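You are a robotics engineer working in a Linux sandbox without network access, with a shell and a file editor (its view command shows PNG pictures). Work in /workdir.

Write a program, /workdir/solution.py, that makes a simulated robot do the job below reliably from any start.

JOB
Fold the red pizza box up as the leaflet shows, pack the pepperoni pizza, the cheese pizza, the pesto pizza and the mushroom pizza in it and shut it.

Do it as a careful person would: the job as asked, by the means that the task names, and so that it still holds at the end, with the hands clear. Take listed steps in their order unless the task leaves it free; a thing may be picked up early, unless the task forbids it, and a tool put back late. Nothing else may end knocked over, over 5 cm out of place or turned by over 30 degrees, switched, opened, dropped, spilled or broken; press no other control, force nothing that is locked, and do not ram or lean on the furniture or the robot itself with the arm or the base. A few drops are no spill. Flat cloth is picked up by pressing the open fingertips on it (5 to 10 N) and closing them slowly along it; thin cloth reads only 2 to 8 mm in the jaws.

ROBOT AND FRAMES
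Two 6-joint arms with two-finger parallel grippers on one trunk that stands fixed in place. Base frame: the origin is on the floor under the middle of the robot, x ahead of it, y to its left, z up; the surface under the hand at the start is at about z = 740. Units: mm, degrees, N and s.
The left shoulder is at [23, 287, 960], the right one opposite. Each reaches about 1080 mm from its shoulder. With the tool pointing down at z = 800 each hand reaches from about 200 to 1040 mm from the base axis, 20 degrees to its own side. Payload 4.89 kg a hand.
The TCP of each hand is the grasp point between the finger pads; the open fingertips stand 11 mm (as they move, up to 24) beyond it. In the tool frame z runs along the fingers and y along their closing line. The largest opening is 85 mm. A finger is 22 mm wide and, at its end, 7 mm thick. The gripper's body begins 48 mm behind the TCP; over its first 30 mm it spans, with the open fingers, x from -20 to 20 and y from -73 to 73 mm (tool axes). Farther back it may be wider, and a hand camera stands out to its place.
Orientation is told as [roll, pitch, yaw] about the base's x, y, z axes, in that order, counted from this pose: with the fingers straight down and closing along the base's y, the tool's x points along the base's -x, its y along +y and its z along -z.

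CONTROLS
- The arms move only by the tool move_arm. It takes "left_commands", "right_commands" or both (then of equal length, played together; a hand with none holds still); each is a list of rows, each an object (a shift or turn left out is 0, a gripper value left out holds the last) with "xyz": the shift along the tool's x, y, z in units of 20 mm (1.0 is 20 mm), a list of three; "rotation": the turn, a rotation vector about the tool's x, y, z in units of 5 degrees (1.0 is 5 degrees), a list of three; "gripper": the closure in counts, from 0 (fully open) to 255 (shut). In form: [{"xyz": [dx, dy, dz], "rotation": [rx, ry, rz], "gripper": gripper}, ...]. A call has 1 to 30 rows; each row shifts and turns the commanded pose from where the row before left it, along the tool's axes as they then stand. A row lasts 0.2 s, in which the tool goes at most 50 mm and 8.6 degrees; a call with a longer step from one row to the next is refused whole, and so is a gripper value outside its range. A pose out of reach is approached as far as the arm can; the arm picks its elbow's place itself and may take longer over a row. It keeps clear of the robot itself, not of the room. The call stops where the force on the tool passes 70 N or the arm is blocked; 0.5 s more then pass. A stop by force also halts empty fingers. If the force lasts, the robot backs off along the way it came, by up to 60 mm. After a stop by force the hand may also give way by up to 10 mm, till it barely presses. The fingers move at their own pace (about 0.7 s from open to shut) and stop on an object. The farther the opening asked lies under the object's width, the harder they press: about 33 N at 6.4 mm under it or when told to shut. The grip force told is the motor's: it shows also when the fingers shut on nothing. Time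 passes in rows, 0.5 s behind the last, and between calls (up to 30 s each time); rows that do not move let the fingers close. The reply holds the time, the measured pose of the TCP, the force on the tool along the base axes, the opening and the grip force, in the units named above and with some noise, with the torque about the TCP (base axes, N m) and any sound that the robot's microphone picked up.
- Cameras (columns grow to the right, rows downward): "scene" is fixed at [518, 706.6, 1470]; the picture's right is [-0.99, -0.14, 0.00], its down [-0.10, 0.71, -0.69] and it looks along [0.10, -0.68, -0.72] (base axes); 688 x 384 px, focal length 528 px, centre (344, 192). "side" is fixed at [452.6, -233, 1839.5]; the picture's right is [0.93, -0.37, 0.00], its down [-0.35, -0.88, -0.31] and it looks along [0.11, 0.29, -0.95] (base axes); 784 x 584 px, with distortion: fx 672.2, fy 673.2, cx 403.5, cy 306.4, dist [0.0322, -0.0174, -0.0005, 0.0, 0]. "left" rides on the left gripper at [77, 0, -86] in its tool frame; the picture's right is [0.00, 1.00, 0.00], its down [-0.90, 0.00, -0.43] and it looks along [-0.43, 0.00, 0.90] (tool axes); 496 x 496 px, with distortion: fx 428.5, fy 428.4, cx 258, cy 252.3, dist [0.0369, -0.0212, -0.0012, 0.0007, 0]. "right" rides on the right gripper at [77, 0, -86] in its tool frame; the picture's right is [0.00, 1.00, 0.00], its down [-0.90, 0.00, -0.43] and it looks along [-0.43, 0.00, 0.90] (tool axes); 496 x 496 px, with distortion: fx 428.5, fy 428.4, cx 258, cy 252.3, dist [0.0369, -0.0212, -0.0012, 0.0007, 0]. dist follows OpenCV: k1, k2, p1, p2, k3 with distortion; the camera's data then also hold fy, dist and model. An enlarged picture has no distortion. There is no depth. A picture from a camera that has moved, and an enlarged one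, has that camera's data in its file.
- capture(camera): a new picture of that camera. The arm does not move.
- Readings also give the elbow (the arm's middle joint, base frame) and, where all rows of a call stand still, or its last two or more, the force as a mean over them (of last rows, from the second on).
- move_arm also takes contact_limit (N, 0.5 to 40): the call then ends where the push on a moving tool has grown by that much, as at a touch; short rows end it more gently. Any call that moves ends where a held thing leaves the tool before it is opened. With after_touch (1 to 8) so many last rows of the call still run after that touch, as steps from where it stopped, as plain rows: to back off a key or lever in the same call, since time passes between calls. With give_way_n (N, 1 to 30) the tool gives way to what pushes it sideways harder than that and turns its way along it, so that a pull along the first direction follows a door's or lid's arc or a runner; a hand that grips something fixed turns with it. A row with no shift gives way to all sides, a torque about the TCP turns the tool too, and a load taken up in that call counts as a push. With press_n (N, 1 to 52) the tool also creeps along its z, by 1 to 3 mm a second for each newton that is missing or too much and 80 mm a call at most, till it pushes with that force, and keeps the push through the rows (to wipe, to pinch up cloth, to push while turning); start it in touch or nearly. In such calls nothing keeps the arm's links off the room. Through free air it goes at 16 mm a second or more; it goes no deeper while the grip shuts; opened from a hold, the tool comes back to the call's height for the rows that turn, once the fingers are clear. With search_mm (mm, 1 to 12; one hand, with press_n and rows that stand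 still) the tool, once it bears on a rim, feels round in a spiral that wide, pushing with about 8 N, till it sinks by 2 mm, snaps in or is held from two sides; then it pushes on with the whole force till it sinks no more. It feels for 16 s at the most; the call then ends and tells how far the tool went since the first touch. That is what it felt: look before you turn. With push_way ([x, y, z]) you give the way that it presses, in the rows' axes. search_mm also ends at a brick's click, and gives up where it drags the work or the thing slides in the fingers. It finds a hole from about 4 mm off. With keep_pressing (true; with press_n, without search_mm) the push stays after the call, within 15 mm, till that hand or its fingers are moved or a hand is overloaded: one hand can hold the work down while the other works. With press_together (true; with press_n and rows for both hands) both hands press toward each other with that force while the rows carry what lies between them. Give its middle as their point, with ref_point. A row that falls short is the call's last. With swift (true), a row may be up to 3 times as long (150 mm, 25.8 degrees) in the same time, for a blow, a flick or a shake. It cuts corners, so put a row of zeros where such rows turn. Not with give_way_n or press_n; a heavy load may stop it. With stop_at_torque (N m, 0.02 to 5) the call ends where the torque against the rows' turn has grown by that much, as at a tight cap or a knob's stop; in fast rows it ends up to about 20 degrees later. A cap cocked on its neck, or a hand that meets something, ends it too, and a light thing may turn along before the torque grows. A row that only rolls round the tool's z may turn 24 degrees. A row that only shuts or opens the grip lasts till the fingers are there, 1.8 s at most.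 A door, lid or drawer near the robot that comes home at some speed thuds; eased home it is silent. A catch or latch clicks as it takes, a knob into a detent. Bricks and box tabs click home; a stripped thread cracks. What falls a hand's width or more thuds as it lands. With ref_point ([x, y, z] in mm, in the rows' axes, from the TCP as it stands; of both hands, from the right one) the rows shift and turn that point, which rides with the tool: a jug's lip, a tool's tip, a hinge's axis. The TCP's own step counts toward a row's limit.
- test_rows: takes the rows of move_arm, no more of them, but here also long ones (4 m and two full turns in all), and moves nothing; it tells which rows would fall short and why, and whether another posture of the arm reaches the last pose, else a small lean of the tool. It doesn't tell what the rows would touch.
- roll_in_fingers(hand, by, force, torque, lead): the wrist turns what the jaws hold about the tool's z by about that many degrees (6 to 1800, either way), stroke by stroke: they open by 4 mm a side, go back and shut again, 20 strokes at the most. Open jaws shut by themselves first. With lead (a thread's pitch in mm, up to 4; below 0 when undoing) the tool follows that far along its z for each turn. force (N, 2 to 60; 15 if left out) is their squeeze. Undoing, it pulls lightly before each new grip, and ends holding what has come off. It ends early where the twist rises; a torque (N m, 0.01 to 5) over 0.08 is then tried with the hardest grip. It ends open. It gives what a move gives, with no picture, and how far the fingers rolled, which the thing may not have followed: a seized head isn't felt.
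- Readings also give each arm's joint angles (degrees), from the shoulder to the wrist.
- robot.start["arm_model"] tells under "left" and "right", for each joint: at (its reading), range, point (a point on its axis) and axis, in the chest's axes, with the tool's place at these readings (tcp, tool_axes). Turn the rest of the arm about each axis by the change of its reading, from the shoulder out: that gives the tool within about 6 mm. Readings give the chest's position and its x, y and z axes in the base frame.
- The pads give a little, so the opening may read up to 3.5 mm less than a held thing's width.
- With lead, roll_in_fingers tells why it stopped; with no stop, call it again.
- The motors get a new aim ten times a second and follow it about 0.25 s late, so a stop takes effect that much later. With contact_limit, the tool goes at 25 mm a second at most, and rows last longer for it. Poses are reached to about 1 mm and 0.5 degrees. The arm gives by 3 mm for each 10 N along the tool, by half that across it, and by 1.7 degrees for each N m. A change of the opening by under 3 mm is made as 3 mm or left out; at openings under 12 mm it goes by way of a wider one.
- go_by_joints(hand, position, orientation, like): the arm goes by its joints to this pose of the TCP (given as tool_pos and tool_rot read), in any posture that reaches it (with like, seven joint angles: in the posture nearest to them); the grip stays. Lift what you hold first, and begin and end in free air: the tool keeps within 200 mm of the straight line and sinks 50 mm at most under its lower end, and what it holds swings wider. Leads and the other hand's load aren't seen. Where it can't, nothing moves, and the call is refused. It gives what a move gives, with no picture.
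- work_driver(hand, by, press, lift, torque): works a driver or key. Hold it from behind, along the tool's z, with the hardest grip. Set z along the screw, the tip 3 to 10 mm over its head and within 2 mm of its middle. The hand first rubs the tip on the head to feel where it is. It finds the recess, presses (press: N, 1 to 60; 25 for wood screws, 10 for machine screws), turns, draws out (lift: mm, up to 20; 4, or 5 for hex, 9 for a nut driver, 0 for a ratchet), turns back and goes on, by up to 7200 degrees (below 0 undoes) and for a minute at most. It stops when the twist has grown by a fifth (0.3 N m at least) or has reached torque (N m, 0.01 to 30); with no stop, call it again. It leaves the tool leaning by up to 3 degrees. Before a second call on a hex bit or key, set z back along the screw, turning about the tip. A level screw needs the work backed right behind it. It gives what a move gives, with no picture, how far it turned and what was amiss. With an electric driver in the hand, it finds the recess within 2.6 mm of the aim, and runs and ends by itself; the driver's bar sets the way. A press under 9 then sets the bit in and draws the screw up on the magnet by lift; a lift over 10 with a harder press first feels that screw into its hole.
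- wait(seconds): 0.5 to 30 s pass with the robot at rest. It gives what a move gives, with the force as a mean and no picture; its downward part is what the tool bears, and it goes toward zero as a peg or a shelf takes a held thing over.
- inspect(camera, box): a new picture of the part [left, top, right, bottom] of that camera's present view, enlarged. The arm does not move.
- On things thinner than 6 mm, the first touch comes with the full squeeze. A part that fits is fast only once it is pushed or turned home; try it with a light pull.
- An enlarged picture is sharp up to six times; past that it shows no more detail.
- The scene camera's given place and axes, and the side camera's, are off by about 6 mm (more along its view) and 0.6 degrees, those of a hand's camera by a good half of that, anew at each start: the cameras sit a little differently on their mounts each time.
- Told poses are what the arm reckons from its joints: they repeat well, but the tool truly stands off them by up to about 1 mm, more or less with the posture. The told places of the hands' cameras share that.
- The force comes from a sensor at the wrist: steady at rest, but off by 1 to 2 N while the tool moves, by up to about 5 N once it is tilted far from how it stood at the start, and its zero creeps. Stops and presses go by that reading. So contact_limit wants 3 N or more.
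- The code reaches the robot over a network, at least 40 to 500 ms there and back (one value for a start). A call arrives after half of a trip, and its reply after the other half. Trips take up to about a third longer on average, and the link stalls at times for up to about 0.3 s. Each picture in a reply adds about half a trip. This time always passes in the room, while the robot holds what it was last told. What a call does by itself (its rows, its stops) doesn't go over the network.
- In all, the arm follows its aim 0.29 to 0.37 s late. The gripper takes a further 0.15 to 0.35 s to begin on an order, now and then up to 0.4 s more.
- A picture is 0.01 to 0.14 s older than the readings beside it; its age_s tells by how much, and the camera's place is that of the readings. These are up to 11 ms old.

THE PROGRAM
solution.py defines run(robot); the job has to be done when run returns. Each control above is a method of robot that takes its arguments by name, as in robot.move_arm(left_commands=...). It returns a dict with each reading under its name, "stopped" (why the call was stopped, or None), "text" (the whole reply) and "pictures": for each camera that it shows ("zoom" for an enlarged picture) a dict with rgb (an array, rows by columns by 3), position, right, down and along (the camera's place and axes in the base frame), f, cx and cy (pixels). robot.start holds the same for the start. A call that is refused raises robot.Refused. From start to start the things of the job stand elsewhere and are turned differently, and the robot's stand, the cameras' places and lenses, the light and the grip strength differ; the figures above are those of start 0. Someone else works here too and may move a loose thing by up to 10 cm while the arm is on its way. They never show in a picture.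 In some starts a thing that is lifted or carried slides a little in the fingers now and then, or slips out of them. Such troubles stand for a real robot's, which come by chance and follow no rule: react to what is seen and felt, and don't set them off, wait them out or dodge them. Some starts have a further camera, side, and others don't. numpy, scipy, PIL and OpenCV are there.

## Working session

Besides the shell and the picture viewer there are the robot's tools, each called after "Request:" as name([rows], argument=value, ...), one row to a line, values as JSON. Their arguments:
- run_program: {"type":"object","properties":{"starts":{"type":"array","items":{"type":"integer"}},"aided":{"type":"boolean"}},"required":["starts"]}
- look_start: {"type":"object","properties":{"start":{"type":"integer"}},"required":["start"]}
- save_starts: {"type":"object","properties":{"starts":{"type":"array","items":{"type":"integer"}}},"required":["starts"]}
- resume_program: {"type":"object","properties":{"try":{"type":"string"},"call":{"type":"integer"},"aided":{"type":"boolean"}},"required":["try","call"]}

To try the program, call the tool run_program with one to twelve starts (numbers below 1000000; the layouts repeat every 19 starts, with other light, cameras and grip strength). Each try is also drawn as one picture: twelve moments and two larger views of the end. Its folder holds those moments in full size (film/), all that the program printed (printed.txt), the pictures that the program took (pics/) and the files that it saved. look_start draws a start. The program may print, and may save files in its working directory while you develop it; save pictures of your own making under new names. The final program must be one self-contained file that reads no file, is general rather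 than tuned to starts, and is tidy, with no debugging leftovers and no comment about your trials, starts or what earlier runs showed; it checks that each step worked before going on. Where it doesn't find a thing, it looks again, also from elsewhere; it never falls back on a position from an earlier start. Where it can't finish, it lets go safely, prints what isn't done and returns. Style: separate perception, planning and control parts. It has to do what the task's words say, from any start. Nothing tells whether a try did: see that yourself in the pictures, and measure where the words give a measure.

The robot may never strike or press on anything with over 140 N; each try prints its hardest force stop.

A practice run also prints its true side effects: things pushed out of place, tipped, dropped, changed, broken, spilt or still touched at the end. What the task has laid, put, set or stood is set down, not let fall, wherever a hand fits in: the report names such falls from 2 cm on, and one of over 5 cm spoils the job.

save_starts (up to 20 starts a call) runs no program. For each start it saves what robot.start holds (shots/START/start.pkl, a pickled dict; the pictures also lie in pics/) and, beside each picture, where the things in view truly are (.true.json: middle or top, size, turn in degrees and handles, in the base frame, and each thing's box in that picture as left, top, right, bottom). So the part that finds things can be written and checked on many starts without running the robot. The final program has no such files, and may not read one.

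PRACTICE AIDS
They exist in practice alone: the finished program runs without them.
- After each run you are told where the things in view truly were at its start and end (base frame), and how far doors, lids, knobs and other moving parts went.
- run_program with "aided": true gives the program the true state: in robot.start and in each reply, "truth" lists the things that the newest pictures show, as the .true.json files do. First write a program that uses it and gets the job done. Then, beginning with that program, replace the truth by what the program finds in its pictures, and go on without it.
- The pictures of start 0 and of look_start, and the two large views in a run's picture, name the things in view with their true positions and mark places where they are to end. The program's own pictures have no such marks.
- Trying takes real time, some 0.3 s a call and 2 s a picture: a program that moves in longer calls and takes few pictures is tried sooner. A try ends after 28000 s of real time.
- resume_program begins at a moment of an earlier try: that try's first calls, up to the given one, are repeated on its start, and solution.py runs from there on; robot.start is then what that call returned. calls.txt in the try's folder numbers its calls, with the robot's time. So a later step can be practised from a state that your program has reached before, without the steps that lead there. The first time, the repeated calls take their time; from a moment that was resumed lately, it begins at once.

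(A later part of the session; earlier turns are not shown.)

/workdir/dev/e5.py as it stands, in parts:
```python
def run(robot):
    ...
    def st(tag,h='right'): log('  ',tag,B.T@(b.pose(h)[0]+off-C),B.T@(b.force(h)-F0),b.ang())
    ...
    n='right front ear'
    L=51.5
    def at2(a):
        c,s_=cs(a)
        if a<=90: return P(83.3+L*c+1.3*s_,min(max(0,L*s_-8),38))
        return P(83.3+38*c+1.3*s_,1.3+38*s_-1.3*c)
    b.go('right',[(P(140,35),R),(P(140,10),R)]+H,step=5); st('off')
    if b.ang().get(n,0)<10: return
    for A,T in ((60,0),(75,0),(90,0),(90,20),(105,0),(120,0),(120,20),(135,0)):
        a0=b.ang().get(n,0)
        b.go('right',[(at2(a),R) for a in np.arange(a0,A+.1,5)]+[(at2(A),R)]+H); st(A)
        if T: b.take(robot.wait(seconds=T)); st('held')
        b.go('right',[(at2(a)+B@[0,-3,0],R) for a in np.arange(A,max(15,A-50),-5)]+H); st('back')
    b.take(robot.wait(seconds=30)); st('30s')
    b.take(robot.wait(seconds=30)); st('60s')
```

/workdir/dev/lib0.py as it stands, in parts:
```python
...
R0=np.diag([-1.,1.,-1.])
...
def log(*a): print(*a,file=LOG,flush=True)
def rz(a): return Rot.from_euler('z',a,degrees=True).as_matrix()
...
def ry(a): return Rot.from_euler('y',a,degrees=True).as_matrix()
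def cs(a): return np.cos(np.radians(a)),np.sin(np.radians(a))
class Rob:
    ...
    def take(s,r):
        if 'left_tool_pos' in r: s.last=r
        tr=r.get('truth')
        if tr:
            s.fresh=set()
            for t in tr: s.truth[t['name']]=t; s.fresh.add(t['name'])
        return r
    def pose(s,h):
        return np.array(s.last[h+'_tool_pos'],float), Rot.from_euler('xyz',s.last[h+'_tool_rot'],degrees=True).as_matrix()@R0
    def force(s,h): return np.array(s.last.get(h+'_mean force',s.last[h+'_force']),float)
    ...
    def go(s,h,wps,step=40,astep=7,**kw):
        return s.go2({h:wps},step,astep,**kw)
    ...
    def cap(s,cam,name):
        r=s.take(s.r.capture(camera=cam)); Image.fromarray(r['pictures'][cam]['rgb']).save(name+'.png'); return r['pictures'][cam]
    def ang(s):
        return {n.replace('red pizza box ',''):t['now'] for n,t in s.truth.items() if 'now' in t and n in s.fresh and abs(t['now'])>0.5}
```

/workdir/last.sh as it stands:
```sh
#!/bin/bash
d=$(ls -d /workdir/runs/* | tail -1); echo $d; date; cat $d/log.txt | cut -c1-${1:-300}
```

Request:
run_program(starts=[0], aided=true)

```text
start 0: the program ran to its end; ended at 187 s after 30 calls; force stops 0; side effects: pizza box is still touched; pizza box right front ear is still touched; picture: runs/015_start0/film.png
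truly, at the start (base frame, mm): red pizza box middle [496.0, 100.0, 741.0], turned -105.0 degrees; pepperoni pizza middle [626.0, -300.0, 753.0], turned 74.0 degrees; red pizza box inside top [498.0, 99.0, 743.0], turned -105.0 degrees; cheese pizza middle [650.0, -216.0, 753.0], turned 114.0 degrees; pesto pizza middle [541.0, -276.0, 753.0], turned 154.0 degrees; mushroom pizza middle [566.0, -191.0, 753.0], turned -166.0 degrees; red pizza box left back ear middle [626.0, 170.0, 741.0], turned to 0.0 degrees (shut 90.0, open 0.0); red pizza box back wall middle [600.0, 72.0, 741.0], turned to -0.0 degrees (shut 90.0, open 0.0); red pizza box left lid wing middle [725.0, 133.0, 741.0], turned to 0.0 degrees (shut 90.0, open 0.0); red pizza box lid middle [698.0, 45.0, 741.0], turned to 0.0 degrees (shut 90.0, open 0.0); red pizza box left side middle [523.0, 198.0, 741.0], turned to 0.0 degrees (shut 90.0, open 0.0); red pizza box right back ear middle [572.0, -27.0, 741.0], turned to 0.0 degrees (shut 90.0, open 0.0); red pizza box right lid wing middle [676.0, -45.0, 741.0], turned to 0.0 degrees (shut 90.0, open 0.0); red pizza box lid flap middle [792.0, 19.0, 741.0], turned to 0.0 degrees (shut 90.0, open 0.0); red pizza box right side middle [469.0, 1.0, 741.0], turned to 0.0 degrees (shut 90.0, open 0.0); pizza project tray middle [596.0, -246.0, 748.0], turned 74.0 degrees
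truly, at the end (base frame, mm): red pizza box middle [499.0, 100.0, 741.0], turned -105.0 degrees; pepperoni pizza middle [626.0, -300.0, 753.0], turned 74.0 degrees; red pizza box inside top [500.0, 100.0, 743.0], turned -105.0 degrees; cheese pizza middle [650.0, -216.0, 753.0], turned 114.0 degrees; pesto pizza middle [541.0, -276.0, 753.0], turned 154.0 degrees; mushroom pizza middle [566.0, -191.0, 753.0], turned -166.0 degrees; red pizza box right front ear middle [390.0, 23.0, 767.0], turned to 83.0 degrees (shut 90.0, open 0.0); red pizza box left side middle [525.0, 199.0, 742.0], turned to 0.1 degrees (shut 90.0, open 0.0); red pizza box right side middle [473.0, 1.0, 742.0], turned to 0.1 degrees (shut 90.0, open 0.0); red pizza box back wall middle [603.0, 73.0, 741.0], turned to 0.1 degrees (shut 90.0, open 0.0); red pizza box front wall middle [395.0, 127.0, 742.0], turned to 0.1 degrees (shut 90.0, open 0.0); red pizza box wall top middle [372.0, 133.0, 742.0], turned to -0.0 degrees (shut 90.0, open 0.0); red pizza box inner wall middle [349.0, 139.0, 742.0], turned to -0.0 degrees (shut 90.0, open 0.0); red pizza box left back ear middle [628.0, 172.0, 742.0], turned to 0.2 degrees (shut 90.0, open 0.0); red pizza box left front ear middle [419.0, 226.0, 742.0], turned to 0.0 degrees (shut 90.0, open 0.0); red pizza box right back ear middle [576.0, -26.0, 742.0], turned to 0.2 degrees (shut 90.0, open 0.0)
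truly, parts that move: red pizza box left back ear turns from 90 (shut) to 0 (open) degrees: 0 at the start, 0 to 0.2 on the way, 0.2 at the end; red pizza box back wall turns from 90 (shut) to 0 (open) degrees: -0 at the start, -0 to 0.1 on the way, 0.1 at the end; red pizza box left lid wing turns from 90 (shut) to 0 (open) degrees: 0 at the start, 0 to 0 on the way, 0 at the end; red pizza box lid turns from 90 (shut) to 0 (open) degrees: 0 at the start, 0 to 0 on the way, 0 at the end; red pizza box left side turns from 90 (shut) to 0 (open) degrees: 0 at the start, 0 to 0.1 on the way, 0.1 at the end; red pizza box right back ear turns from 90 (shut) to 0 (open) degrees: 0 at the start, 0 to 0.2 on the way, 0.2 at the end; red pizza box right lid wing turns from 90 (shut) to 0 (open) degrees: 0 at the start, 0 to 0 on the way, 0 at the end; red pizza box lid flap turns from 90 (shut) to 0 (open) degrees: 0 at the start, 0 to 0 on the way, 0 at the end
```

```bash
/workdir/last.sh | grep -v '#'
```

```text
/workdir/runs/015_start0
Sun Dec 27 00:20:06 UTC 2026
   touch [  98.5 -139.9    0.1] [-0.2 -0.7 -1.2] {}
   push [  98.  -134.5    0. ] [  1.8 -11.    2.9] {}
   55 [  98.2 -114.4   40. ] [  2.1 -10.1   8.9] {'right front ear': 51.4}
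   off [  97.8 -139.9    9.9] [ 0.1  0.1 -0.7] {'right front ear': 23.6}
   60 [  98.  -110.7   36.1] [-0.3 -1.3 -1.1] {'right front ear': 56.8}
   back [  97.9 -135.2    9.1] [-0.8 -0.6 -0.3] {'right front ear': 27.7}
   75 [ 97.6 -98.3  37.7] [ 0.1 -1.8 -1.2] {'right front ear': 71.8}
   back [  97.5 -131.4   16.9] [-0.3 -0.  -0.7] {'right front ear': 35.4}
   90 [ 97.3 -84.6  37.8] [ 0.2 -0.5 -1.5] {'right front ear': 87.0}
   back [  98.1 -123.5   27.9] [-0.9 -0.1 -0.6] {'right front ear': 43.5}
   90 [ 97.9 -84.7  37.4] [ 0.1 -1.  -1. ] {'right front ear': 86.7}
   held [ 97.8 -84.8  37.4] [-0.  -1.  -1.1] {'right front ear': 86.6}
   back [  98.  -123.3   27.5] [-0.2 -0.7 -0.9] {'right front ear': 49.9}
   105 [ 98.1 -75.1  38. ] [-0.4 -0.8 -0.4] {'right front ear': 99.8}
   back [  98.3 -112.8   36.4] [-0.8  0.3 -0.7] {'right front ear': 54.2}
   120 [ 97.5 -65.5  34.8] [-0.7 -1.1  0.1] {'right front ear': 115.9}
   back [  97.9 -101.2   36.9] [-0.7 -0.2 -0.7] {'right front ear': 68.0}
   120 [ 97.4 -65.6  34.6] [-1.  -0.6 -0.5] {'right front ear': 115.9}
   held [ 97.4 -65.6  34.6] [-1.  -0.6 -0.7] {'right front ear': 115.8}
   back [  98.  -101.    37.2] [ 0.1 -0.1 -0.9] {'right front ear': 68.2}
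   135 [ 97.7 -57.8  29. ] [-0.4 -1.7 -0.3] {'right front ear': 131.5}
   back [ 98.4 -87.9  37.7] [-1.  -0.1 -1.2] {'right front ear': 83.0}
   30s [ 98.3 -87.8  37.7] [-1.2  0.1 -1.1] {'right front ear': 83.0}
   60s [ 98.3 -87.8  37.7] [-1.3  0.  -1.1] {'right front ear': 83.0}
```

```bash
cd /workdir; python3 - <<'E'
s=open('dev/e5.py').read()
i=s.index("    for A,T in")
s=s[:i]+"""    for A,T in ((90,0),(90,0),(90,5),(90,10),(90,30),(90,60),(120,0),(120,30),(140,0),(140,30),(160,0),(160,30),(172,0)):
        a0=b.ang().get(n,0)
        b.go('right',[(at2(a),R) for a in np.arange(a0,A+.1,8)]+[(at2(A),R)]); st((A,T))
        while T>0: b.take(robot.wait(seconds=min(T,30))); T-=30
        b.go('right',[(at2(a)+B@[0,-3,0],R) for a in np.arange(A,max(15,A*.6-30),-8)]); st('    back')
    b.take(robot.wait(seconds=30)); st('30s')
    b.take(robot.wait(seconds=30)); st('60s')
"""
open('dev/e5.py','w').write(s)
E
cat dev/lib0.py dev/e5.py > solution.py
```

```text
(no output)
```

Request:
run_program(starts=[0], aided=true)

```text
start 0: the program ran to its end; ended at 365 s after 46 calls; force stops 0; side effects: pizza box is still touched; picture: runs/016_start0/film.png
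truly, at the start (base frame, mm): red pizza box middle [496.0, 100.0, 741.0], turned -105.0 degrees; pepperoni pizza middle [626.0, -300.0, 753.0], turned 74.0 degrees; red pizza box inside top [498.0, 99.0, 743.0], turned -105.0 degrees; cheese pizza middle [650.0, -216.0, 753.0], turned 114.0 degrees; pesto pizza middle [541.0, -276.0, 753.0], turned 154.0 degrees; mushroom pizza middle [566.0, -191.0, 753.0], turned -166.0 degrees; red pizza box left back ear middle [626.0, 170.0, 741.0], turned to 0.0 degrees (shut 90.0, open 0.0); red pizza box back wall middle [600.0, 72.0, 741.0], turned to -0.0 degrees (shut 90.0, open 0.0); red pizza box left lid wing middle [725.0, 133.0, 741.0], turned to 0.0 degrees (shut 90.0, open 0.0); red pizza box lid middle [698.0, 45.0, 741.0], turned to 0.0 degrees (shut 90.0, open 0.0); red pizza box left side middle [523.0, 198.0, 741.0], turned to 0.0 degrees (shut 90.0, open 0.0); red pizza box right back ear middle [572.0, -27.0, 741.0], turned to 0.0 degrees (shut 90.0, open 0.0); red pizza box right lid wing middle [676.0, -45.0, 741.0], turned to 0.0 degrees (shut 90.0, open 0.0); red pizza box lid flap middle [792.0, 19.0, 741.0], turned to 0.0 degrees (shut 90.0, open 0.0); red pizza box right side middle [469.0, 1.0, 741.0], turned to 0.0 degrees (shut 90.0, open 0.0); pizza project tray middle [596.0, -246.0, 748.0], turned 74.0 degrees
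truly, at the end (base frame, mm): red pizza box middle [499.0, 100.0, 741.0], turned -105.0 degrees; pepperoni pizza middle [626.0, -300.0, 753.0], turned 74.0 degrees; red pizza box inside top [501.0, 100.0, 743.0], turned -105.0 degrees; cheese pizza middle [650.0, -216.0, 753.0], turned 114.0 degrees; pesto pizza middle [541.0, -276.0, 753.0], turned 154.0 degrees; mushroom pizza middle [566.0, -191.0, 753.0], turned -166.0 degrees; red pizza box right front ear middle [396.0, 22.0, 767.0], turned to 98.1 degrees (shut 90.0, open 0.0); red pizza box left side middle [525.0, 199.0, 742.0], turned to 0.2 degrees (shut 90.0, open 0.0); red pizza box right side middle [473.0, 1.0, 742.0], turned to 0.1 degrees (shut 90.0, open 0.0); red pizza box back wall middle [603.0, 73.0, 741.0], turned to 0.1 degrees (shut 90.0, open 0.0); red pizza box front wall middle [395.0, 127.0, 742.0], turned to 0.1 degrees (shut 90.0, open 0.0); red pizza box wall top middle [372.0, 133.0, 742.0], turned to -0.0 degrees (shut 90.0, open 0.0); red pizza box inner wall middle [349.0, 139.0, 742.0], turned to -0.0 degrees (shut 90.0, open 0.0); red pizza box left back ear middle [628.0, 172.0, 742.0], turned to 0.3 degrees (shut 90.0, open 0.0); red pizza box left front ear middle [420.0, 226.0, 742.0], turned to 0.0 degrees (shut 90.0, open 0.0); red pizza box right back ear middle [576.0, -26.0, 742.0], turned to 0.2 degrees (shut 90.0, open 0.0)
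truly, parts that move: red pizza box left back ear turns from 90 (shut) to 0 (open) degrees: 0 at the start, 0 to 0.3 on the way, 0.3 at the end; red pizza box back wall turns from 90 (shut) to 0 (open) degrees: -0 at the start, -0 to 0.1 on the way, 0.1 at the end; red pizza box left lid wing turns from 90 (shut) to 0 (open) degrees: 0 at the start, 0 to 0 on the way, 0 at the end; red pizza box lid turns from 90 (shut) to 0 (open) degrees: 0 at the start, 0 to 0 on the way, 0 at the end; red pizza box left side turns from 90 (shut) to 0 (open) degrees: 0 at the start, 0 to 0.2 on the way, 0.2 at the end; red pizza box right back ear turns from 90 (shut) to 0 (open) degrees: 0 at the start, 0 to 0.2 on the way, 0.2 at the end; red pizza box right lid wing turns from 90 (shut) to 0 (open) degrees: 0 at the start, 0 to 0 on the way, 0 at the end; red pizza box lid flap turns from 90 (shut) to 0 (open) degrees: 0 at the start, 0 to 0 on the way, 0 at the end
```

```bash
/workdir/last.sh | grep -v '#'
```

```text
/workdir/runs/016_start0
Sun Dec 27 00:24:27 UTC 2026
   touch [  97.9 -139.     0. ] [-0.3 -0.3 -0.9] {}
   push [  98.4 -134.4   -0.1] [  1.  -10.    3.8] {}
   55 [  98.3 -114.    40.4] [ 2.  -9.3  8.8] {'right front ear': 52.0}
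   off [  98.4 -140.3   10.2] [-0.4 -0.3 -0.8] {'right front ear': 23.5}
   (90, 0) [ 98.6 -85.1  37.9] [-0.2 -1.3 -0.1] {'right front ear': 86.6}
       back [  98.1 -133.4   14.6] [-0.3  0.6 -0.3] {'right front ear': 42.8}
   (90, 0) [ 98.2 -84.9  37.2] [-0.3 -1.3 -0.8] {'right front ear': 86.6}
       back [  98.2 -133.7   14.7] [ 0.7 -0.  -1. ] {'right front ear': 45.1}
   (90, 5) [ 98.1 -85.1  37.6] [ 0.2 -0.9 -0.4] {'right front ear': 86.6}
       back [  98.2 -134.1   14.3] [-0.3 -0.2 -0.9] {'right front ear': 49.4}
   (90, 10) [ 98.5 -85.1  38.1] [-0.1 -0.9 -1.4] {'right front ear': 86.4}
       back [  98.4 -133.6   14.4] [-0.7 -0.3 -1.2] {'right front ear': 49.6}
   (90, 30) [ 98.6 -85.5  37.6] [-0.7 -0.2 -1.3] {'right front ear': 86.0}
       back [  98.3 -134.1   14.4] [-0.5 -0.9 -0.8] {'right front ear': 49.8}
   (90, 60) [ 98.  -85.4  37.6] [-0.  -1.  -1.3] {'right front ear': 86.1}
       back [  98.7 -133.8   14.3] [-0.5  0.5 -0.7] {'right front ear': 49.8}
   (120, 0) [ 98.3 -66.2  34.4] [-0.9 -0.9 -1.1] {'right front ear': 115.1}
       back [  98.3 -122.3   30.3] [-1.2  0.1 -1.8] {'right front ear': 58.1}
   (120, 30) [ 98.3 -66.   34.1] [-0.7 -0.8 -0.1] {'right front ear': 115.4}
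       back [  98.3 -122.6   30.4] [-0.5  0.4 -1. ] {'right front ear': 67.9}
   (140, 0) [ 98.5 -56.2  26.5] [-1.3 -1.3 -1. ] {'right front ear': 135.9}
       back [  98.4 -114.3   36. ] [-0.3 -0.4 -0.8] {'right front ear': 73.8}
   (140, 30) [ 98.3 -55.9  26.7] [-1.  -1.6 -0.1] {'right front ear': 135.9}
       back [  98.5 -114.1   36.6] [-0.6 -0.1 -0.8] {'right front ear': 80.9}
   (160, 0) [ 98.6 -48.8  15.3] [ 0.1 -1.  -0.2] {'right front ear': 158.2}
       back [  98.3 -103.6   38.2] [-0.3  0.1 -0.7] {'right front ear': 86.8}
   (160, 30) [ 98.6 -49.   15.3] [-0.5 -0.5  1. ] {'right front ear': 157.8}
       back [  97.9 -104.    38.3] [-0.3  0.3 -1.8] {'right front ear': 94.5}
   (172, 0) [ 98.8 -46.6   7.7] [-0.6 -0.6 -0.6] {'right front ear': 171.7}
       back [  98.4 -101.1   38.3] [-0.9  0.3 -1.1] {'right front ear': 98.2}
   30s [  98.4 -101.1   38.2] [-0.9  0.2 -1.2] {'right front ear': 98.1}
   60s [  98.4 -101.1   38.2] [-0.8  0.2 -1.3] {'right front ear': 98.1}
```

```bash
cd /workdir; cat > dev/topviews.py <<'E'
import pickle,numpy as np,cv2,json
def proj(c,P):
    d=P-c['position']; z=d@c['along']; x=(d@c['right'])/z; y=(d@c['down'])/z
    if 'dist' in c:
        k1,k2,p1,p2,k3=c['dist']; r2=np.minimum(x*x+y*y,1.5); k=1+k1*r2+k2*r2*r2
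        x,y=x*k+2*p1*x*y+p2*(r2+2*x*x),y*k+p1*(r2+2*y*y)+2*p2*x*y
    u=c['cx']+c['f']*x; v=c['cy']+c.get('fy',c['f'])*y
    return np.where(z>0,u,-9),v
ims=[]
S=4
for s in range(19):
    d=pickle.load(open(f'shots/{s}/start.pkl','rb'))
    X,Y=np.meshgrid(np.arange(1400,100,-S),np.arange(900,-700,-S),indexing='ij')
    P=np.dstack([X,Y,X*0+740.])
    u,v=proj(d['pictures']['scene'],P)
    im=cv2.remap(d['pictures']['scene']['rgb'],u.astype('f4'),v.astype('f4'),1)
    u,v=proj(d['pictures']['side'],P)
    im2=cv2.remap(d['pictures']['side']['rgb'],u.astype('f4'),v.astype('f4'),1)
    m=im.sum(2)==0; im[m]=im2[m]
    for x in range(200,1400,200):
        for y in range(-600,900,200): cv2.circle(im,((900-y)//S,(1400-x)//S),2,(0,255,0) if y and x!=600 else (0,0,255),-1)
    cv2.putText(im,str(s),(5,25),0,.8,(255,255,0),2); ims.append(im)
ims.append(im*0)
cv2.imwrite('pics/top.png',np.vstack([np.hstack(ims[i:i+5]) for i in range(0,20,5)])[...,::-1])
for s in range(19):
    for c in ['scene','side','left','right']:
        for t in json.load(open(f'shots/{s}/pics/000_{c}.true.json'))['things']:
            if 'leaflet' in t['name']: print(s,t)
E
python3 dev/topviews.py | cut -c1-250
```

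```text
5 {'name': 'pizza box leaflet', 'centre': [858.0, 82.0, 873.0], 'size': [420.0, 193.0, 265.0], 'yaw': -94.0, 'tilt': 0, 'foot_top_z': [740.0, 1005.0], 'box': [127, 53, 294, 219]}
5 {'name': 'pizza box leaflet', 'centre': [858.0, 82.0, 873.0], 'size': [420.0, 193.0, 265.0], 'yaw': -94.0, 'tilt': 0, 'foot_top_z': [740.0, 1005.0], 'box': [267, -1, 564, 256]}
5 {'name': 'pizza box leaflet', 'centre': [858.0, 82.0, 873.0], 'size': [420.0, 193.0, 265.0], 'yaw': -94.0, 'tilt': 0, 'foot_top_z': [740.0, 1005.0], 'box': [-1, 221, 391, 511]}
5 {'name': 'pizza box leaflet', 'centre': [858.0, 82.0, 873.0], 'size': [420.0, 193.0, 265.0], 'yaw': -94.0, 'tilt': 0, 'foot_top_z': [740.0, 1005.0], 'box': [482, 255, 517, 384]}
9 {'name': 'pizza box leaflet', 'centre': [897.0, -28.0, 873.0], 'size': [420.0, 193.0, 265.0], 'yaw': -101.0, 'tilt': 0, 'foot_top_z': [740.0, 1005.0], 'box': [0, 17, 260, 218]}
9 {'name': 'pizza box leaflet', 'centre': [897.0, -28.0, 873.0], 'size': [420.0, 193.0, 265.0], 'yaw': -101.0, 'tilt': 0, 'foot_top_z': [740.0, 1005.0], 'box': [136, -3, 432, 162]}
9 {'name': 'pizza box leaflet', 'centre': [897.0, -28.0, 873.0], 'size': [420.0, 193.0, 265.0], 'yaw': -101.0, 'tilt': 0, 'foot_top_z': [740.0, 1005.0], 'box': [-1, 281, 306, 511]}
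9 {'name': 'pizza box leaflet', 'centre': [897.0, -28.0, 873.0], 'size': [420.0, 193.0, 265.0], 'yaw': -101.0, 'tilt': 0, 'foot_top_z': [740.0, 1005.0], 'box': [358, 363, 518, 512]}
14 {'name': 'pizza box leaflet', 'centre': [937.0, 20.0, 873.0], 'size': [420.0, 193.0, 265.0], 'yaw': -90.0, 'tilt': 0, 'foot_top_z': [740.0, 1005.0], 'box': [0, 0, 242, 246]}
14 {'name': 'pizza box leaflet', 'centre': [937.0, 20.0, 873.0], 'size': [420.0, 193.0, 265.0], 'yaw': -90.0, 'tilt': 0, 'foot_top_z': [740.0, 1005.0], 'box': [126, -3, 415, 208]}
14 {'name': 'pizza box leaflet', 'centre': [937.0, 20.0, 873.0], 'size': [420.0, 193.0, 265.0], 'yaw': -90.0, 'tilt': 0, 'foot_top_z': [740.0, 1005.0], 'box': [24, 356, 487, 511]}
14 {'name': 'pizza box leaflet', 'centre': [937.0, 20.0, 873.0], 'size': [420.0, 193.0, 265.0], 'yaw': -90.0, 'tilt': 0, 'foot_top_z': [740.0, 1005.0]}
```

View /workdir/pics/top.png

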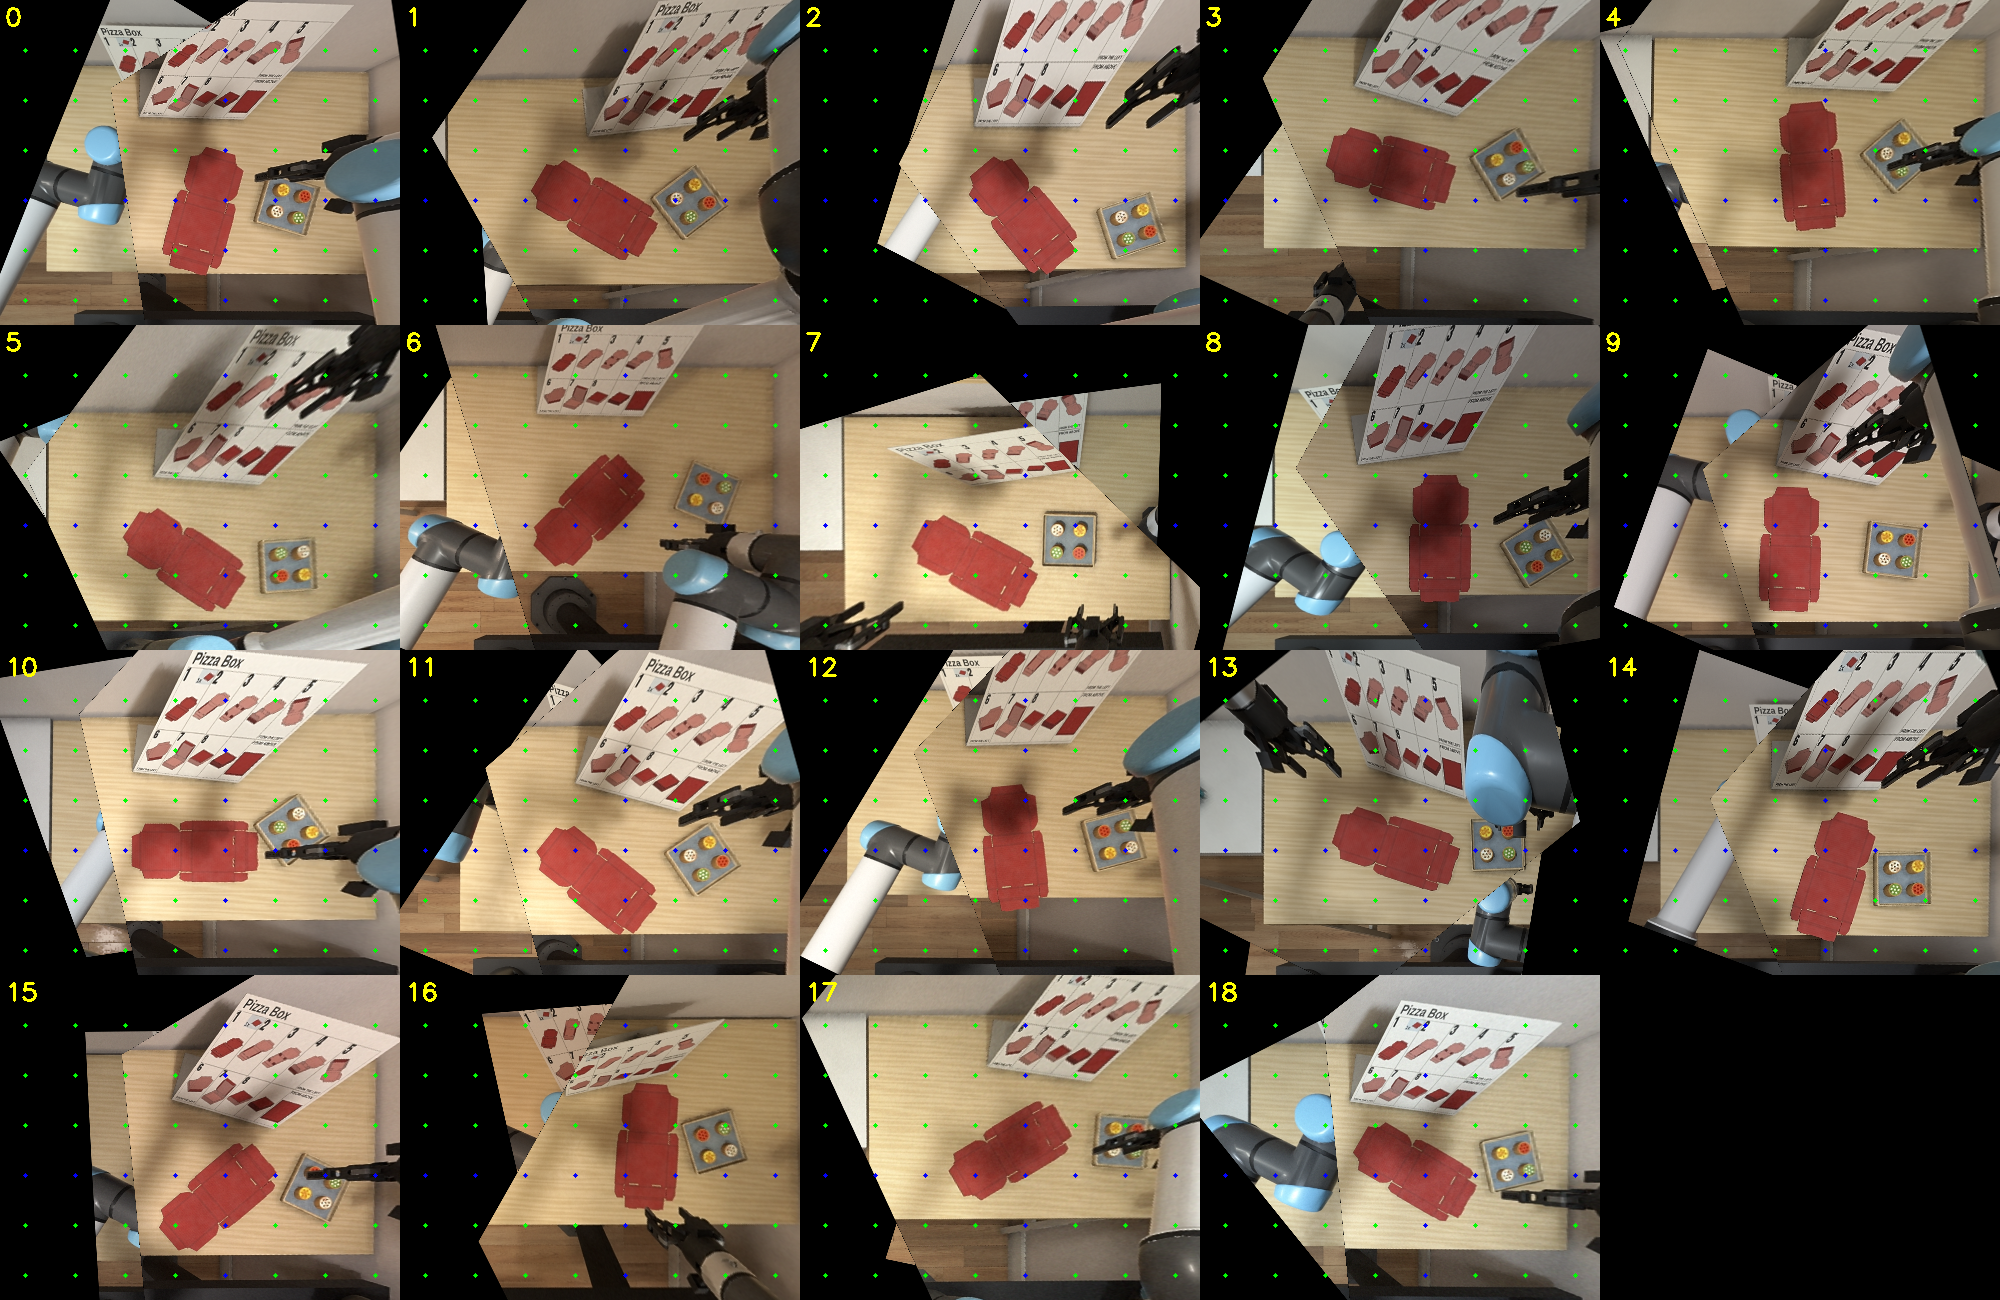

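```bash
cd /workdir; cat >> dev/lib0.py <<'E'
    def frame(s):
        t=s.truth['red pizza box']; C=np.array(t['centre'],float); C[2]=740; yaw=t['yaw']
        L={'left side':(-81.4,0),'right side':(81.5,0),'back wall':(0,86.6),'front wall':(0,-86.5)}
        A=[(0,0)];Bp=[C[:2]]
        for n,p in L.items():
            n='red pizza box '+n
            if n in s.fresh: A.append(p); Bp.append(s.truth[n]['pivot'][:2])
        A=np.array(A,float);Bp=np.array(Bp,float)
        if len(A)>3:
            a=A-A.mean(0);c=Bp-Bp.mean(0); y2=np.degrees(np.arctan2((a[:,0]*c[:,1]-a[:,1]*c[:,0]).sum(),(a*c).sum()))
            yaw=yaw+np.clip((y2-yaw+180)%360-180,-.5,.5)
        C[:2]=(Bp-A@rz(yaw)[:2,:2].T).mean(0)
        s.C=C; s.B=rz(yaw); s.yaw=yaw
    def at(s,P,R,corner=(0,0,24)):
        "TCP pose that puts the tool point `corner` on box point P, with box-frame orientation R"
        R=s.B@R
        return s.C+s.B@np.array(P,float)-R@np.array(corner,float),R
    def st(s,tag,h='right',corner=(0,0,24)):
        p,R=s.pose(h); t=s.truth['red pizza box']
        log('  ',tag,s.B.T@(p+R@np.array(corner,float)-s.C),s.B.T@s.force(h),s.ang(),s.B.T@(t['centre']-s.C),round(t['yaw']-s.yaw,1),t['tilt'])
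H=[(None,None)]*2
E
cat > dev/e6.py <<'E'
def run(robot):
    b=Rob(robot); b.frame()
    R=rz(90)@R0
    b.go('left',[(*b.at((0,40,40),R,(0,0,11)),0),b.at((0,40,8),R,(0,0,11))])
    b.go('left',[b.at((0,40,-5),R,(0,0,11))],contact_limit=3); b.st('touch','left',(0,0,11))
    z=(b.pose('left')[0]-b.C)[2]-11-2.5
    b.go('left',[b.at((0,40,z),R,(0,0,11))]+H); b.st('press','left',(0,0,11))
    for x in (-10,-20,-30):
        b.go('left',[b.at((x,40,z),R,(0,0,11))],step=5); b.st(x,'left',(0,0,11))
    for a in (10,20,30):
        b.go('left',[b.at((-30,40,z),rz(a)@R,(0,0,11))],astep=3); b.st(a,'left',(0,0,11)); log(b.last['left_torque'],b.last['left_grip_width'])
E
cat dev/lib0.py dev/e6.py > solution.py
```

```text
(no output)
```

Request:
run_program(starts=[0], aided=true)

```text
start 0: the program ran to its end; ended at 15 s after 9 calls; force stops 0; side effects: pizza box is still touched; picture: runs/017_start0/film.png
truly, at the start (base frame, mm): red pizza box middle [496.0, 100.0, 741.0], turned -105.0 degrees; pepperoni pizza middle [626.0, -300.0, 753.0], turned 74.0 degrees; red pizza box inside top [498.0, 99.0, 743.0], turned -105.0 degrees; cheese pizza middle [650.0, -216.0, 753.0], turned 114.0 degrees; pesto pizza middle [541.0, -276.0, 753.0], turned 154.0 degrees; mushroom pizza middle [566.0, -191.0, 753.0], turned -166.0 degrees; red pizza box left back ear middle [626.0, 170.0, 741.0], turned to 0.0 degrees (shut 90.0, open 0.0); red pizza box back wall middle [600.0, 72.0, 741.0], turned to -0.0 degrees (shut 90.0, open 0.0); red pizza box left lid wing middle [725.0, 133.0, 741.0], turned to 0.0 degrees (shut 90.0, open 0.0); red pizza box lid middle [698.0, 45.0, 741.0], turned to 0.0 degrees (shut 90.0, open 0.0); red pizza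 box left side middle [523.0, 198.0, 741.0], turned to 0.0 degrees (shut 90.0, open 0.0); red pizza box right back ear middle [572.0, -27.0, 741.0], turned to 0.0 degrees (shut 90.0, open 0.0); red pizza box right lid wing middle [676.0, -45.0, 741.0], turned to 0.0 degrees (shut 90.0, open 0.0); red pizza box lid flap middle [792.0, 19.0, 741.0], turned to 0.0 degrees (shut 90.0, open 0.0); red pizza box right side middle [469.0, 1.0, 741.0], turned to 0.0 degrees (shut 90.0, open 0.0); pizza project tray middle [596.0, -246.0, 748.0], turned 74.0 degrees
truly, at the end (base frame, mm): red pizza box middle [502.0, 117.0, 741.0], turned -105.0 degrees; pepperoni pizza middle [626.0, -300.0, 753.0], turned 74.0 degrees; red pizza box inside top [504.0, 116.0, 743.0], turned -105.0 degrees; cheese pizza middle [650.0, -216.0, 753.0], turned 114.0 degrees; pesto pizza middle [541.0, -276.0, 753.0], turned 154.0 degrees; mushroom pizza middle [566.0, -191.0, 753.0], turned -166.0 degrees; red pizza box back wall middle [605.0, 89.0, 741.0], turned to 0.0 degrees (shut 90.0, open 0.0); red pizza box left side middle [529.0, 216.0, 742.0], turned to 0.0 degrees (shut 90.0, open 0.0); red pizza box left back ear middle [631.0, 187.0, 742.0], turned to 0.1 degrees (shut 90.0, open 0.0); red pizza box right side middle [475.0, 18.0, 742.0], turned to 0.1 degrees (shut 90.0, open 0.0); red pizza box right back ear middle [578.0, -9.0, 742.0], turned to 0.1 degrees (shut 90.0, open 0.0); red pizza box front wall middle [398.0, 145.0, 742.0], turned to 0.1 degrees (shut 90.0, open 0.0); red pizza box lid middle [704.0, 62.0, 741.0], turned to -0.0 degrees (shut 90.0, open 0.0); red pizza box wall top middle [375.0, 151.0, 742.0], turned to 0.0 degrees (shut 90.0, open 0.0); red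 pizza box left front ear middle [424.0, 244.0, 742.0], turned to -0.0 degrees (shut 90.0, open 0.0); red pizza box right front ear middle [370.0, 47.0, 742.0], turned to -0.0 degrees (shut 90.0, open 0.0)
truly, parts that move: red pizza box left back ear turns from 90 (shut) to 0 (open) degrees: 0 at the start, 0 to 0.1 on the way, 0.1 at the end; red pizza box back wall turns from 90 (shut) to 0 (open) degrees: -0 at the start, -0 to -0 on the way, 0 at the end; red pizza box left lid wing turns from 90 (shut) to 0 (open) degrees: 0 at the start, 0 to 0 on the way, 0 at the end; red pizza box lid turns from 90 (shut) to 0 (open) degrees: 0 at the start, 0 to 0 on the way, -0 at the end; red pizza box left side turns from 90 (shut) to 0 (open) degrees: 0 at the start, 0 to 0 on the way, 0 at the end; red pizza box right back ear turns from 90 (shut) to 0 (open) degrees: 0 at the start, 0 to 0.1 on the way, 0.1 at the end; red pizza box right lid wing turns from 90 (shut) to 0 (open) degrees: 0 at the start, 0 to 0 on the way, 0 at the end; red pizza box lid flap turns from 90 (shut) to 0 (open) degrees: 0 at the start, 0 to 0 on the way, 0 at the end
```

```bash
/workdir/last.sh | grep -v '#'
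```

```text
/workdir/runs/017_start0
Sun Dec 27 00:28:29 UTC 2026
   touch [ 0.1 40.3  2.7] [-0.8  0.9  1.7] {} [-0.2 -0.4  1. ] 0.3 0
   press [ 0.1 40.3  2.5] [-1.3 -1.2  7.5] {} [-0.2 -0.4  1. ] 0.3 0
   -10 [-8.6 40.2  2. ] [3.  0.4 6.1] {} [-5.5  0.2  1. ] 0.3 0
   -20 [-19.   40.2   2.3] [ 2.7 -0.8  5.8] {} [-11.8   0.5   1. ] 0.3 0
   -30 [-29.1  39.8   2.5] [ 2.6 -0.9  6.7] {} [-18.1   0.9   1. ] 0.3 0
   10 [-29.9  40.1   2.3] [ 0.3 -0.   6.7] {} [-18.1   0.9   1. ] 0.3 0
[0.02, -0.03, -0.19] 85.7
   20 [-30.   39.8   2.3] [ 0.1 -0.9  7.4] {} [-18.1   0.9   1. ] 0.3 0
[-0.04, -0.04, -0.2] 85.7
   30 [-30.   40.1   2.4] [0.3 0.4 8.6] {} [-18.1   0.9   1. ] 0.3 0
[0.1, 0.05, -0.23] 85.7
```

```bash
cd /workdir; cat > dev/e7.py <<'E'
def run(robot):
    b=Rob(robot); b.frame()
    RL=ry(-25)@R0; c=(11,0,24)
    b.go('left',[(*b.at((-15,0,60),RL,c),255),b.at((-15,0,9),RL,c)])
    b.go('left',[b.at((-15,0,-5),RL,c)],contact_limit=4)
    b.go('left',[(None,None)]*6,press_n=45,keep_pressing=True,push_way=(RL.T@[0,0,-1.]).tolist())
    R=rz(180)@R0; c=(-11,0,24)
    P=lambda x,z: b.at((x,0,z),R,c)
    st=lambda t: b.st(t,'right',c)
    b.go('right',[(*P(127,100),255),P(127,10)]); b.cap('side','s'); b.take(robot.wait(seconds=1)); st('free')
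    b.go('right',[P(127,-3)],contact_limit=3); st('touch')
    b.go('right',[P(119,-1),P(113,-1)]+H,step=3); st('push')
    def at(a,sq=0):
        c,s_=cs(a)
        return P(81.5+(41-sq)*c+1.3*s_,(41-sq*.5)*s_)
    for a in (6,12,16,20,24,28,32,36,40,45,50):
        b.go('right',[at(a,10)]); st(a)
    b.go('right',[P(128,28),P(128,2)]+H); st('off')
    if b.ang().get('right side',0)<5: return
    def at2(a):
        c,s_=cs(a)
        if a<=90: return P(81.5+41*c+1.3*s_,min(max(1,41*s_-8),33))
        return P(81.5+33*c+1.3*s_,1.3+33*s_-1.3*c)
    for A,T in ((60,0),(90,0),(120,0),(120,10)):
        a0=b.ang().get('right side',0)
        b.go('right',[at2(a) for a in np.arange(a0,A+.1,6)]+[at2(A)]); st((A,T))
        if T: b.take(robot.wait(seconds=T)); st('held')
        b.go('right',[at2(a) for a in np.arange(A,max(5,A*.6-30),-8)]); st('    back')
E
cat dev/lib0.py dev/e7.py > solution.py
```

```text
(no output)
```

Request:
run_program(starts=[0], aided=true)

```text
start 0: the program ran to its end; ended at 34 s after 20 calls; force stops 0; side effects: pizza box is still touched; picture: runs/018_start0/film.png
truly, at the start (base frame, mm): red pizza box middle [496.0, 100.0, 741.0], turned -105.0 degrees; pepperoni pizza middle [626.0, -300.0, 753.0], turned 74.0 degrees; red pizza box inside top [498.0, 99.0, 743.0], turned -105.0 degrees; cheese pizza middle [650.0, -216.0, 753.0], turned 114.0 degrees; pesto pizza middle [541.0, -276.0, 753.0], turned 154.0 degrees; mushroom pizza middle [566.0, -191.0, 753.0], turned -166.0 degrees; red pizza box left back ear middle [626.0, 170.0, 741.0], turned to 0.0 degrees (shut 90.0, open 0.0); red pizza box back wall middle [600.0, 72.0, 741.0], turned to -0.0 degrees (shut 90.0, open 0.0); red pizza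 box left lid wing middle [725.0, 133.0, 741.0], turned to 0.0 degrees (shut 90.0, open 0.0); red pizza box lid middle [698.0, 45.0, 741.0], turned to 0.0 degrees (shut 90.0, open 0.0); red pizza box left side middle [523.0, 198.0, 741.0], turned to 0.0 degrees (shut 90.0, open 0.0); red pizza box right back ear middle [572.0, -27.0, 741.0], turned to 0.0 degrees (shut 90.0, open 0.0); red pizza box right lid wing middle [676.0, -45.0, 741.0], turned to 0.0 degrees (shut 90.0, open 0.0); red pizza box lid flap middle [792.0, 19.0, 741.0], turned to 0.0 degrees (shut 90.0, open 0.0); red pizza box right side middle [469.0, 1.0, 741.0], turned to 0.0 degrees (shut 90.0, open 0.0); pizza project tray middle [596.0, -246.0, 748.0], turned 74.0 degrees
truly, at the end (base frame, mm): red pizza box middle [498.0, 102.0, 741.0], turned -106.0 degrees; pepperoni pizza middle [626.0, -300.0, 753.0], turned 74.0 degrees; red pizza box inside top [500.0, 102.0, 743.0], turned -106.0 degrees; cheese pizza middle [650.0, -216.0, 753.0], turned 114.0 degrees; pesto pizza middle [541.0, -276.0, 753.0], turned 154.0 degrees; mushroom pizza middle [566.0, -191.0, 753.0], turned -166.0 degrees; red pizza box right side middle [471.0, 4.0, 743.0], turned to 3.3 degrees (shut 90.0, open 0.0); red pizza box left side middle [526.0, 200.0, 741.0], turned to 0.1 degrees (shut 90.0, open 0.0); red pizza box back wall middle [602.0, 73.0, 741.0], turned to 0.2 degrees (shut 90.0, open 0.0); red pizza box front wall middle [395.0, 131.0, 741.0], turned to 0.0 degrees (shut 90.0, open 0.0); red pizza box right back ear middle [574.0, -25.0, 743.0], turned to 0.1 degrees (shut 90.0, open 0.0); red pizza box right front ear middle [366.0, 33.0, 743.0], turned to -0.0 degrees (shut 90.0, open 0.0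); red pizza box wall top middle [372.0, 137.0, 742.0], turned to -0.0 degrees (shut 90.0, open 0.0); red pizza box left back ear middle [628.0, 172.0, 741.0], turned to 0.1 degrees (shut 90.0, open 0.0); red pizza box left front ear middle [421.0, 229.0, 742.0], turned to 0.0 degrees (shut 90.0, open 0.0); red pizza box inner wall middle [349.0, 143.0, 742.0], turned to -0.0 degrees (shut 90.0, open 0.0)
truly, parts that move: red pizza box left back ear turns from 90 (shut) to 0 (open) degrees: 0 at the start, 0 to 0.1 on the way, 0.1 at the end; red pizza box back wall turns from 90 (shut) to 0 (open) degrees: -0 at the start, -0 to 0.2 on the way, 0.2 at the end; red pizza box left lid wing turns from 90 (shut) to 0 (open) degrees: 0 at the start, 0 to 0 on the way, 0 at the end; red pizza box lid turns from 90 (shut) to 0 (open) degrees: 0 at the start, 0 to 0 on the way, 0 at the end; red pizza box left side turns from 90 (shut) to 0 (open) degrees: 0 at the start, 0 to 0.1 on the way, 0.1 at the end; red pizza box right back ear turns from 90 (shut) to 0 (open) degrees: 0 at the start, 0 to 0.1 on the way, 0.1 at the end; red pizza box right lid wing turns from 90 (shut) to 0 (open) degrees: 0 at the start, 0 to 0 on the way, 0 at the end; red pizza box lid flap turns from 90 (shut) to 0 (open) degrees: 0 at the start, 0 to 0 on the way, 0 at the end
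```

```bash
/workdir/last.sh | grep -v 'contact\|changed by'
```

```text
/workdir/runs/018_start0
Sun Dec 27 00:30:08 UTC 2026
   free [127.6  -1.   10.4] [-0.2 -0.3  0.7] {} [-0.2 -0.4  1. ] 0.3 0
   touch [127.2  -0.3   0. ] [-0.2 -1.5  2.6] {} [-0.2 -0.4  1. ] 0.3 0
   push [120.7   0.   -0. ] [23.4  0.7  8.7] {} [-1.4  0.3  1. ] 0.3 0
   6 [120.2   0.1   1.3] [20.6  2.4 -0.4] {'right side': 2.1} [-1.7  1.2  1. ] 0.3 0
   12 [119.5  -0.2   5. ] [19.3  2.5 -1.3] {'right side': 6.9} [-2.6  1.   1. ] -0.7 0
   16 [119.1   0.3   7.3] [17.9  1.6 -2. ] {'right side': 10.4} [-2.6  1.   1. ] -0.7 0
   20 [118.5   0.2   9.3] [20.   2.4 -1.2] {'right side': 13.6} [-2.6  1.   1. ] -0.7 0
   24 [117.5   0.1  12.4] [19.5  2.2 -1.2] {'right side': 17.8} [-2.6  1.   1. ] -0.7 0
   28 [109.6  -0.1  16.5] [-0.4  0.2  0.5] {'right side': 3.3} [-2.6  1.   1. ] -0.7 0
   32 [109.5   0.2  18.8] [-0.1  0.1  0.7] {'right side': 3.3} [-2.6  1.   1. ] -0.7 0
   36 [108.    0.2  21.2] [-0.6 -0.5  0.1] {'right side': 3.3} [-2.6  1.   1. ] -0.7 0
   40 [106.4   0.1  22.7] [-0.4 -0.   0. ] {'right side': 3.3} [-2.6  1.   1. ] -0.7 0
   45 [104.5   0.6  25.5] [-0.1 -0.  -0.4] {'right side': 3.3} [-2.6  1.   1. ] -0.7 0
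   50 [103.3   0.6  27.1] [-0.6 -0.3  0.1] {'right side': 3.3} [-2.6  1.   1. ] -0.7 0
   off [128.7   0.6   1.4] [-0.7  0.2  0.4] {'right side': 3.3} [-2.6  1.   1. ] -0.7 0
```

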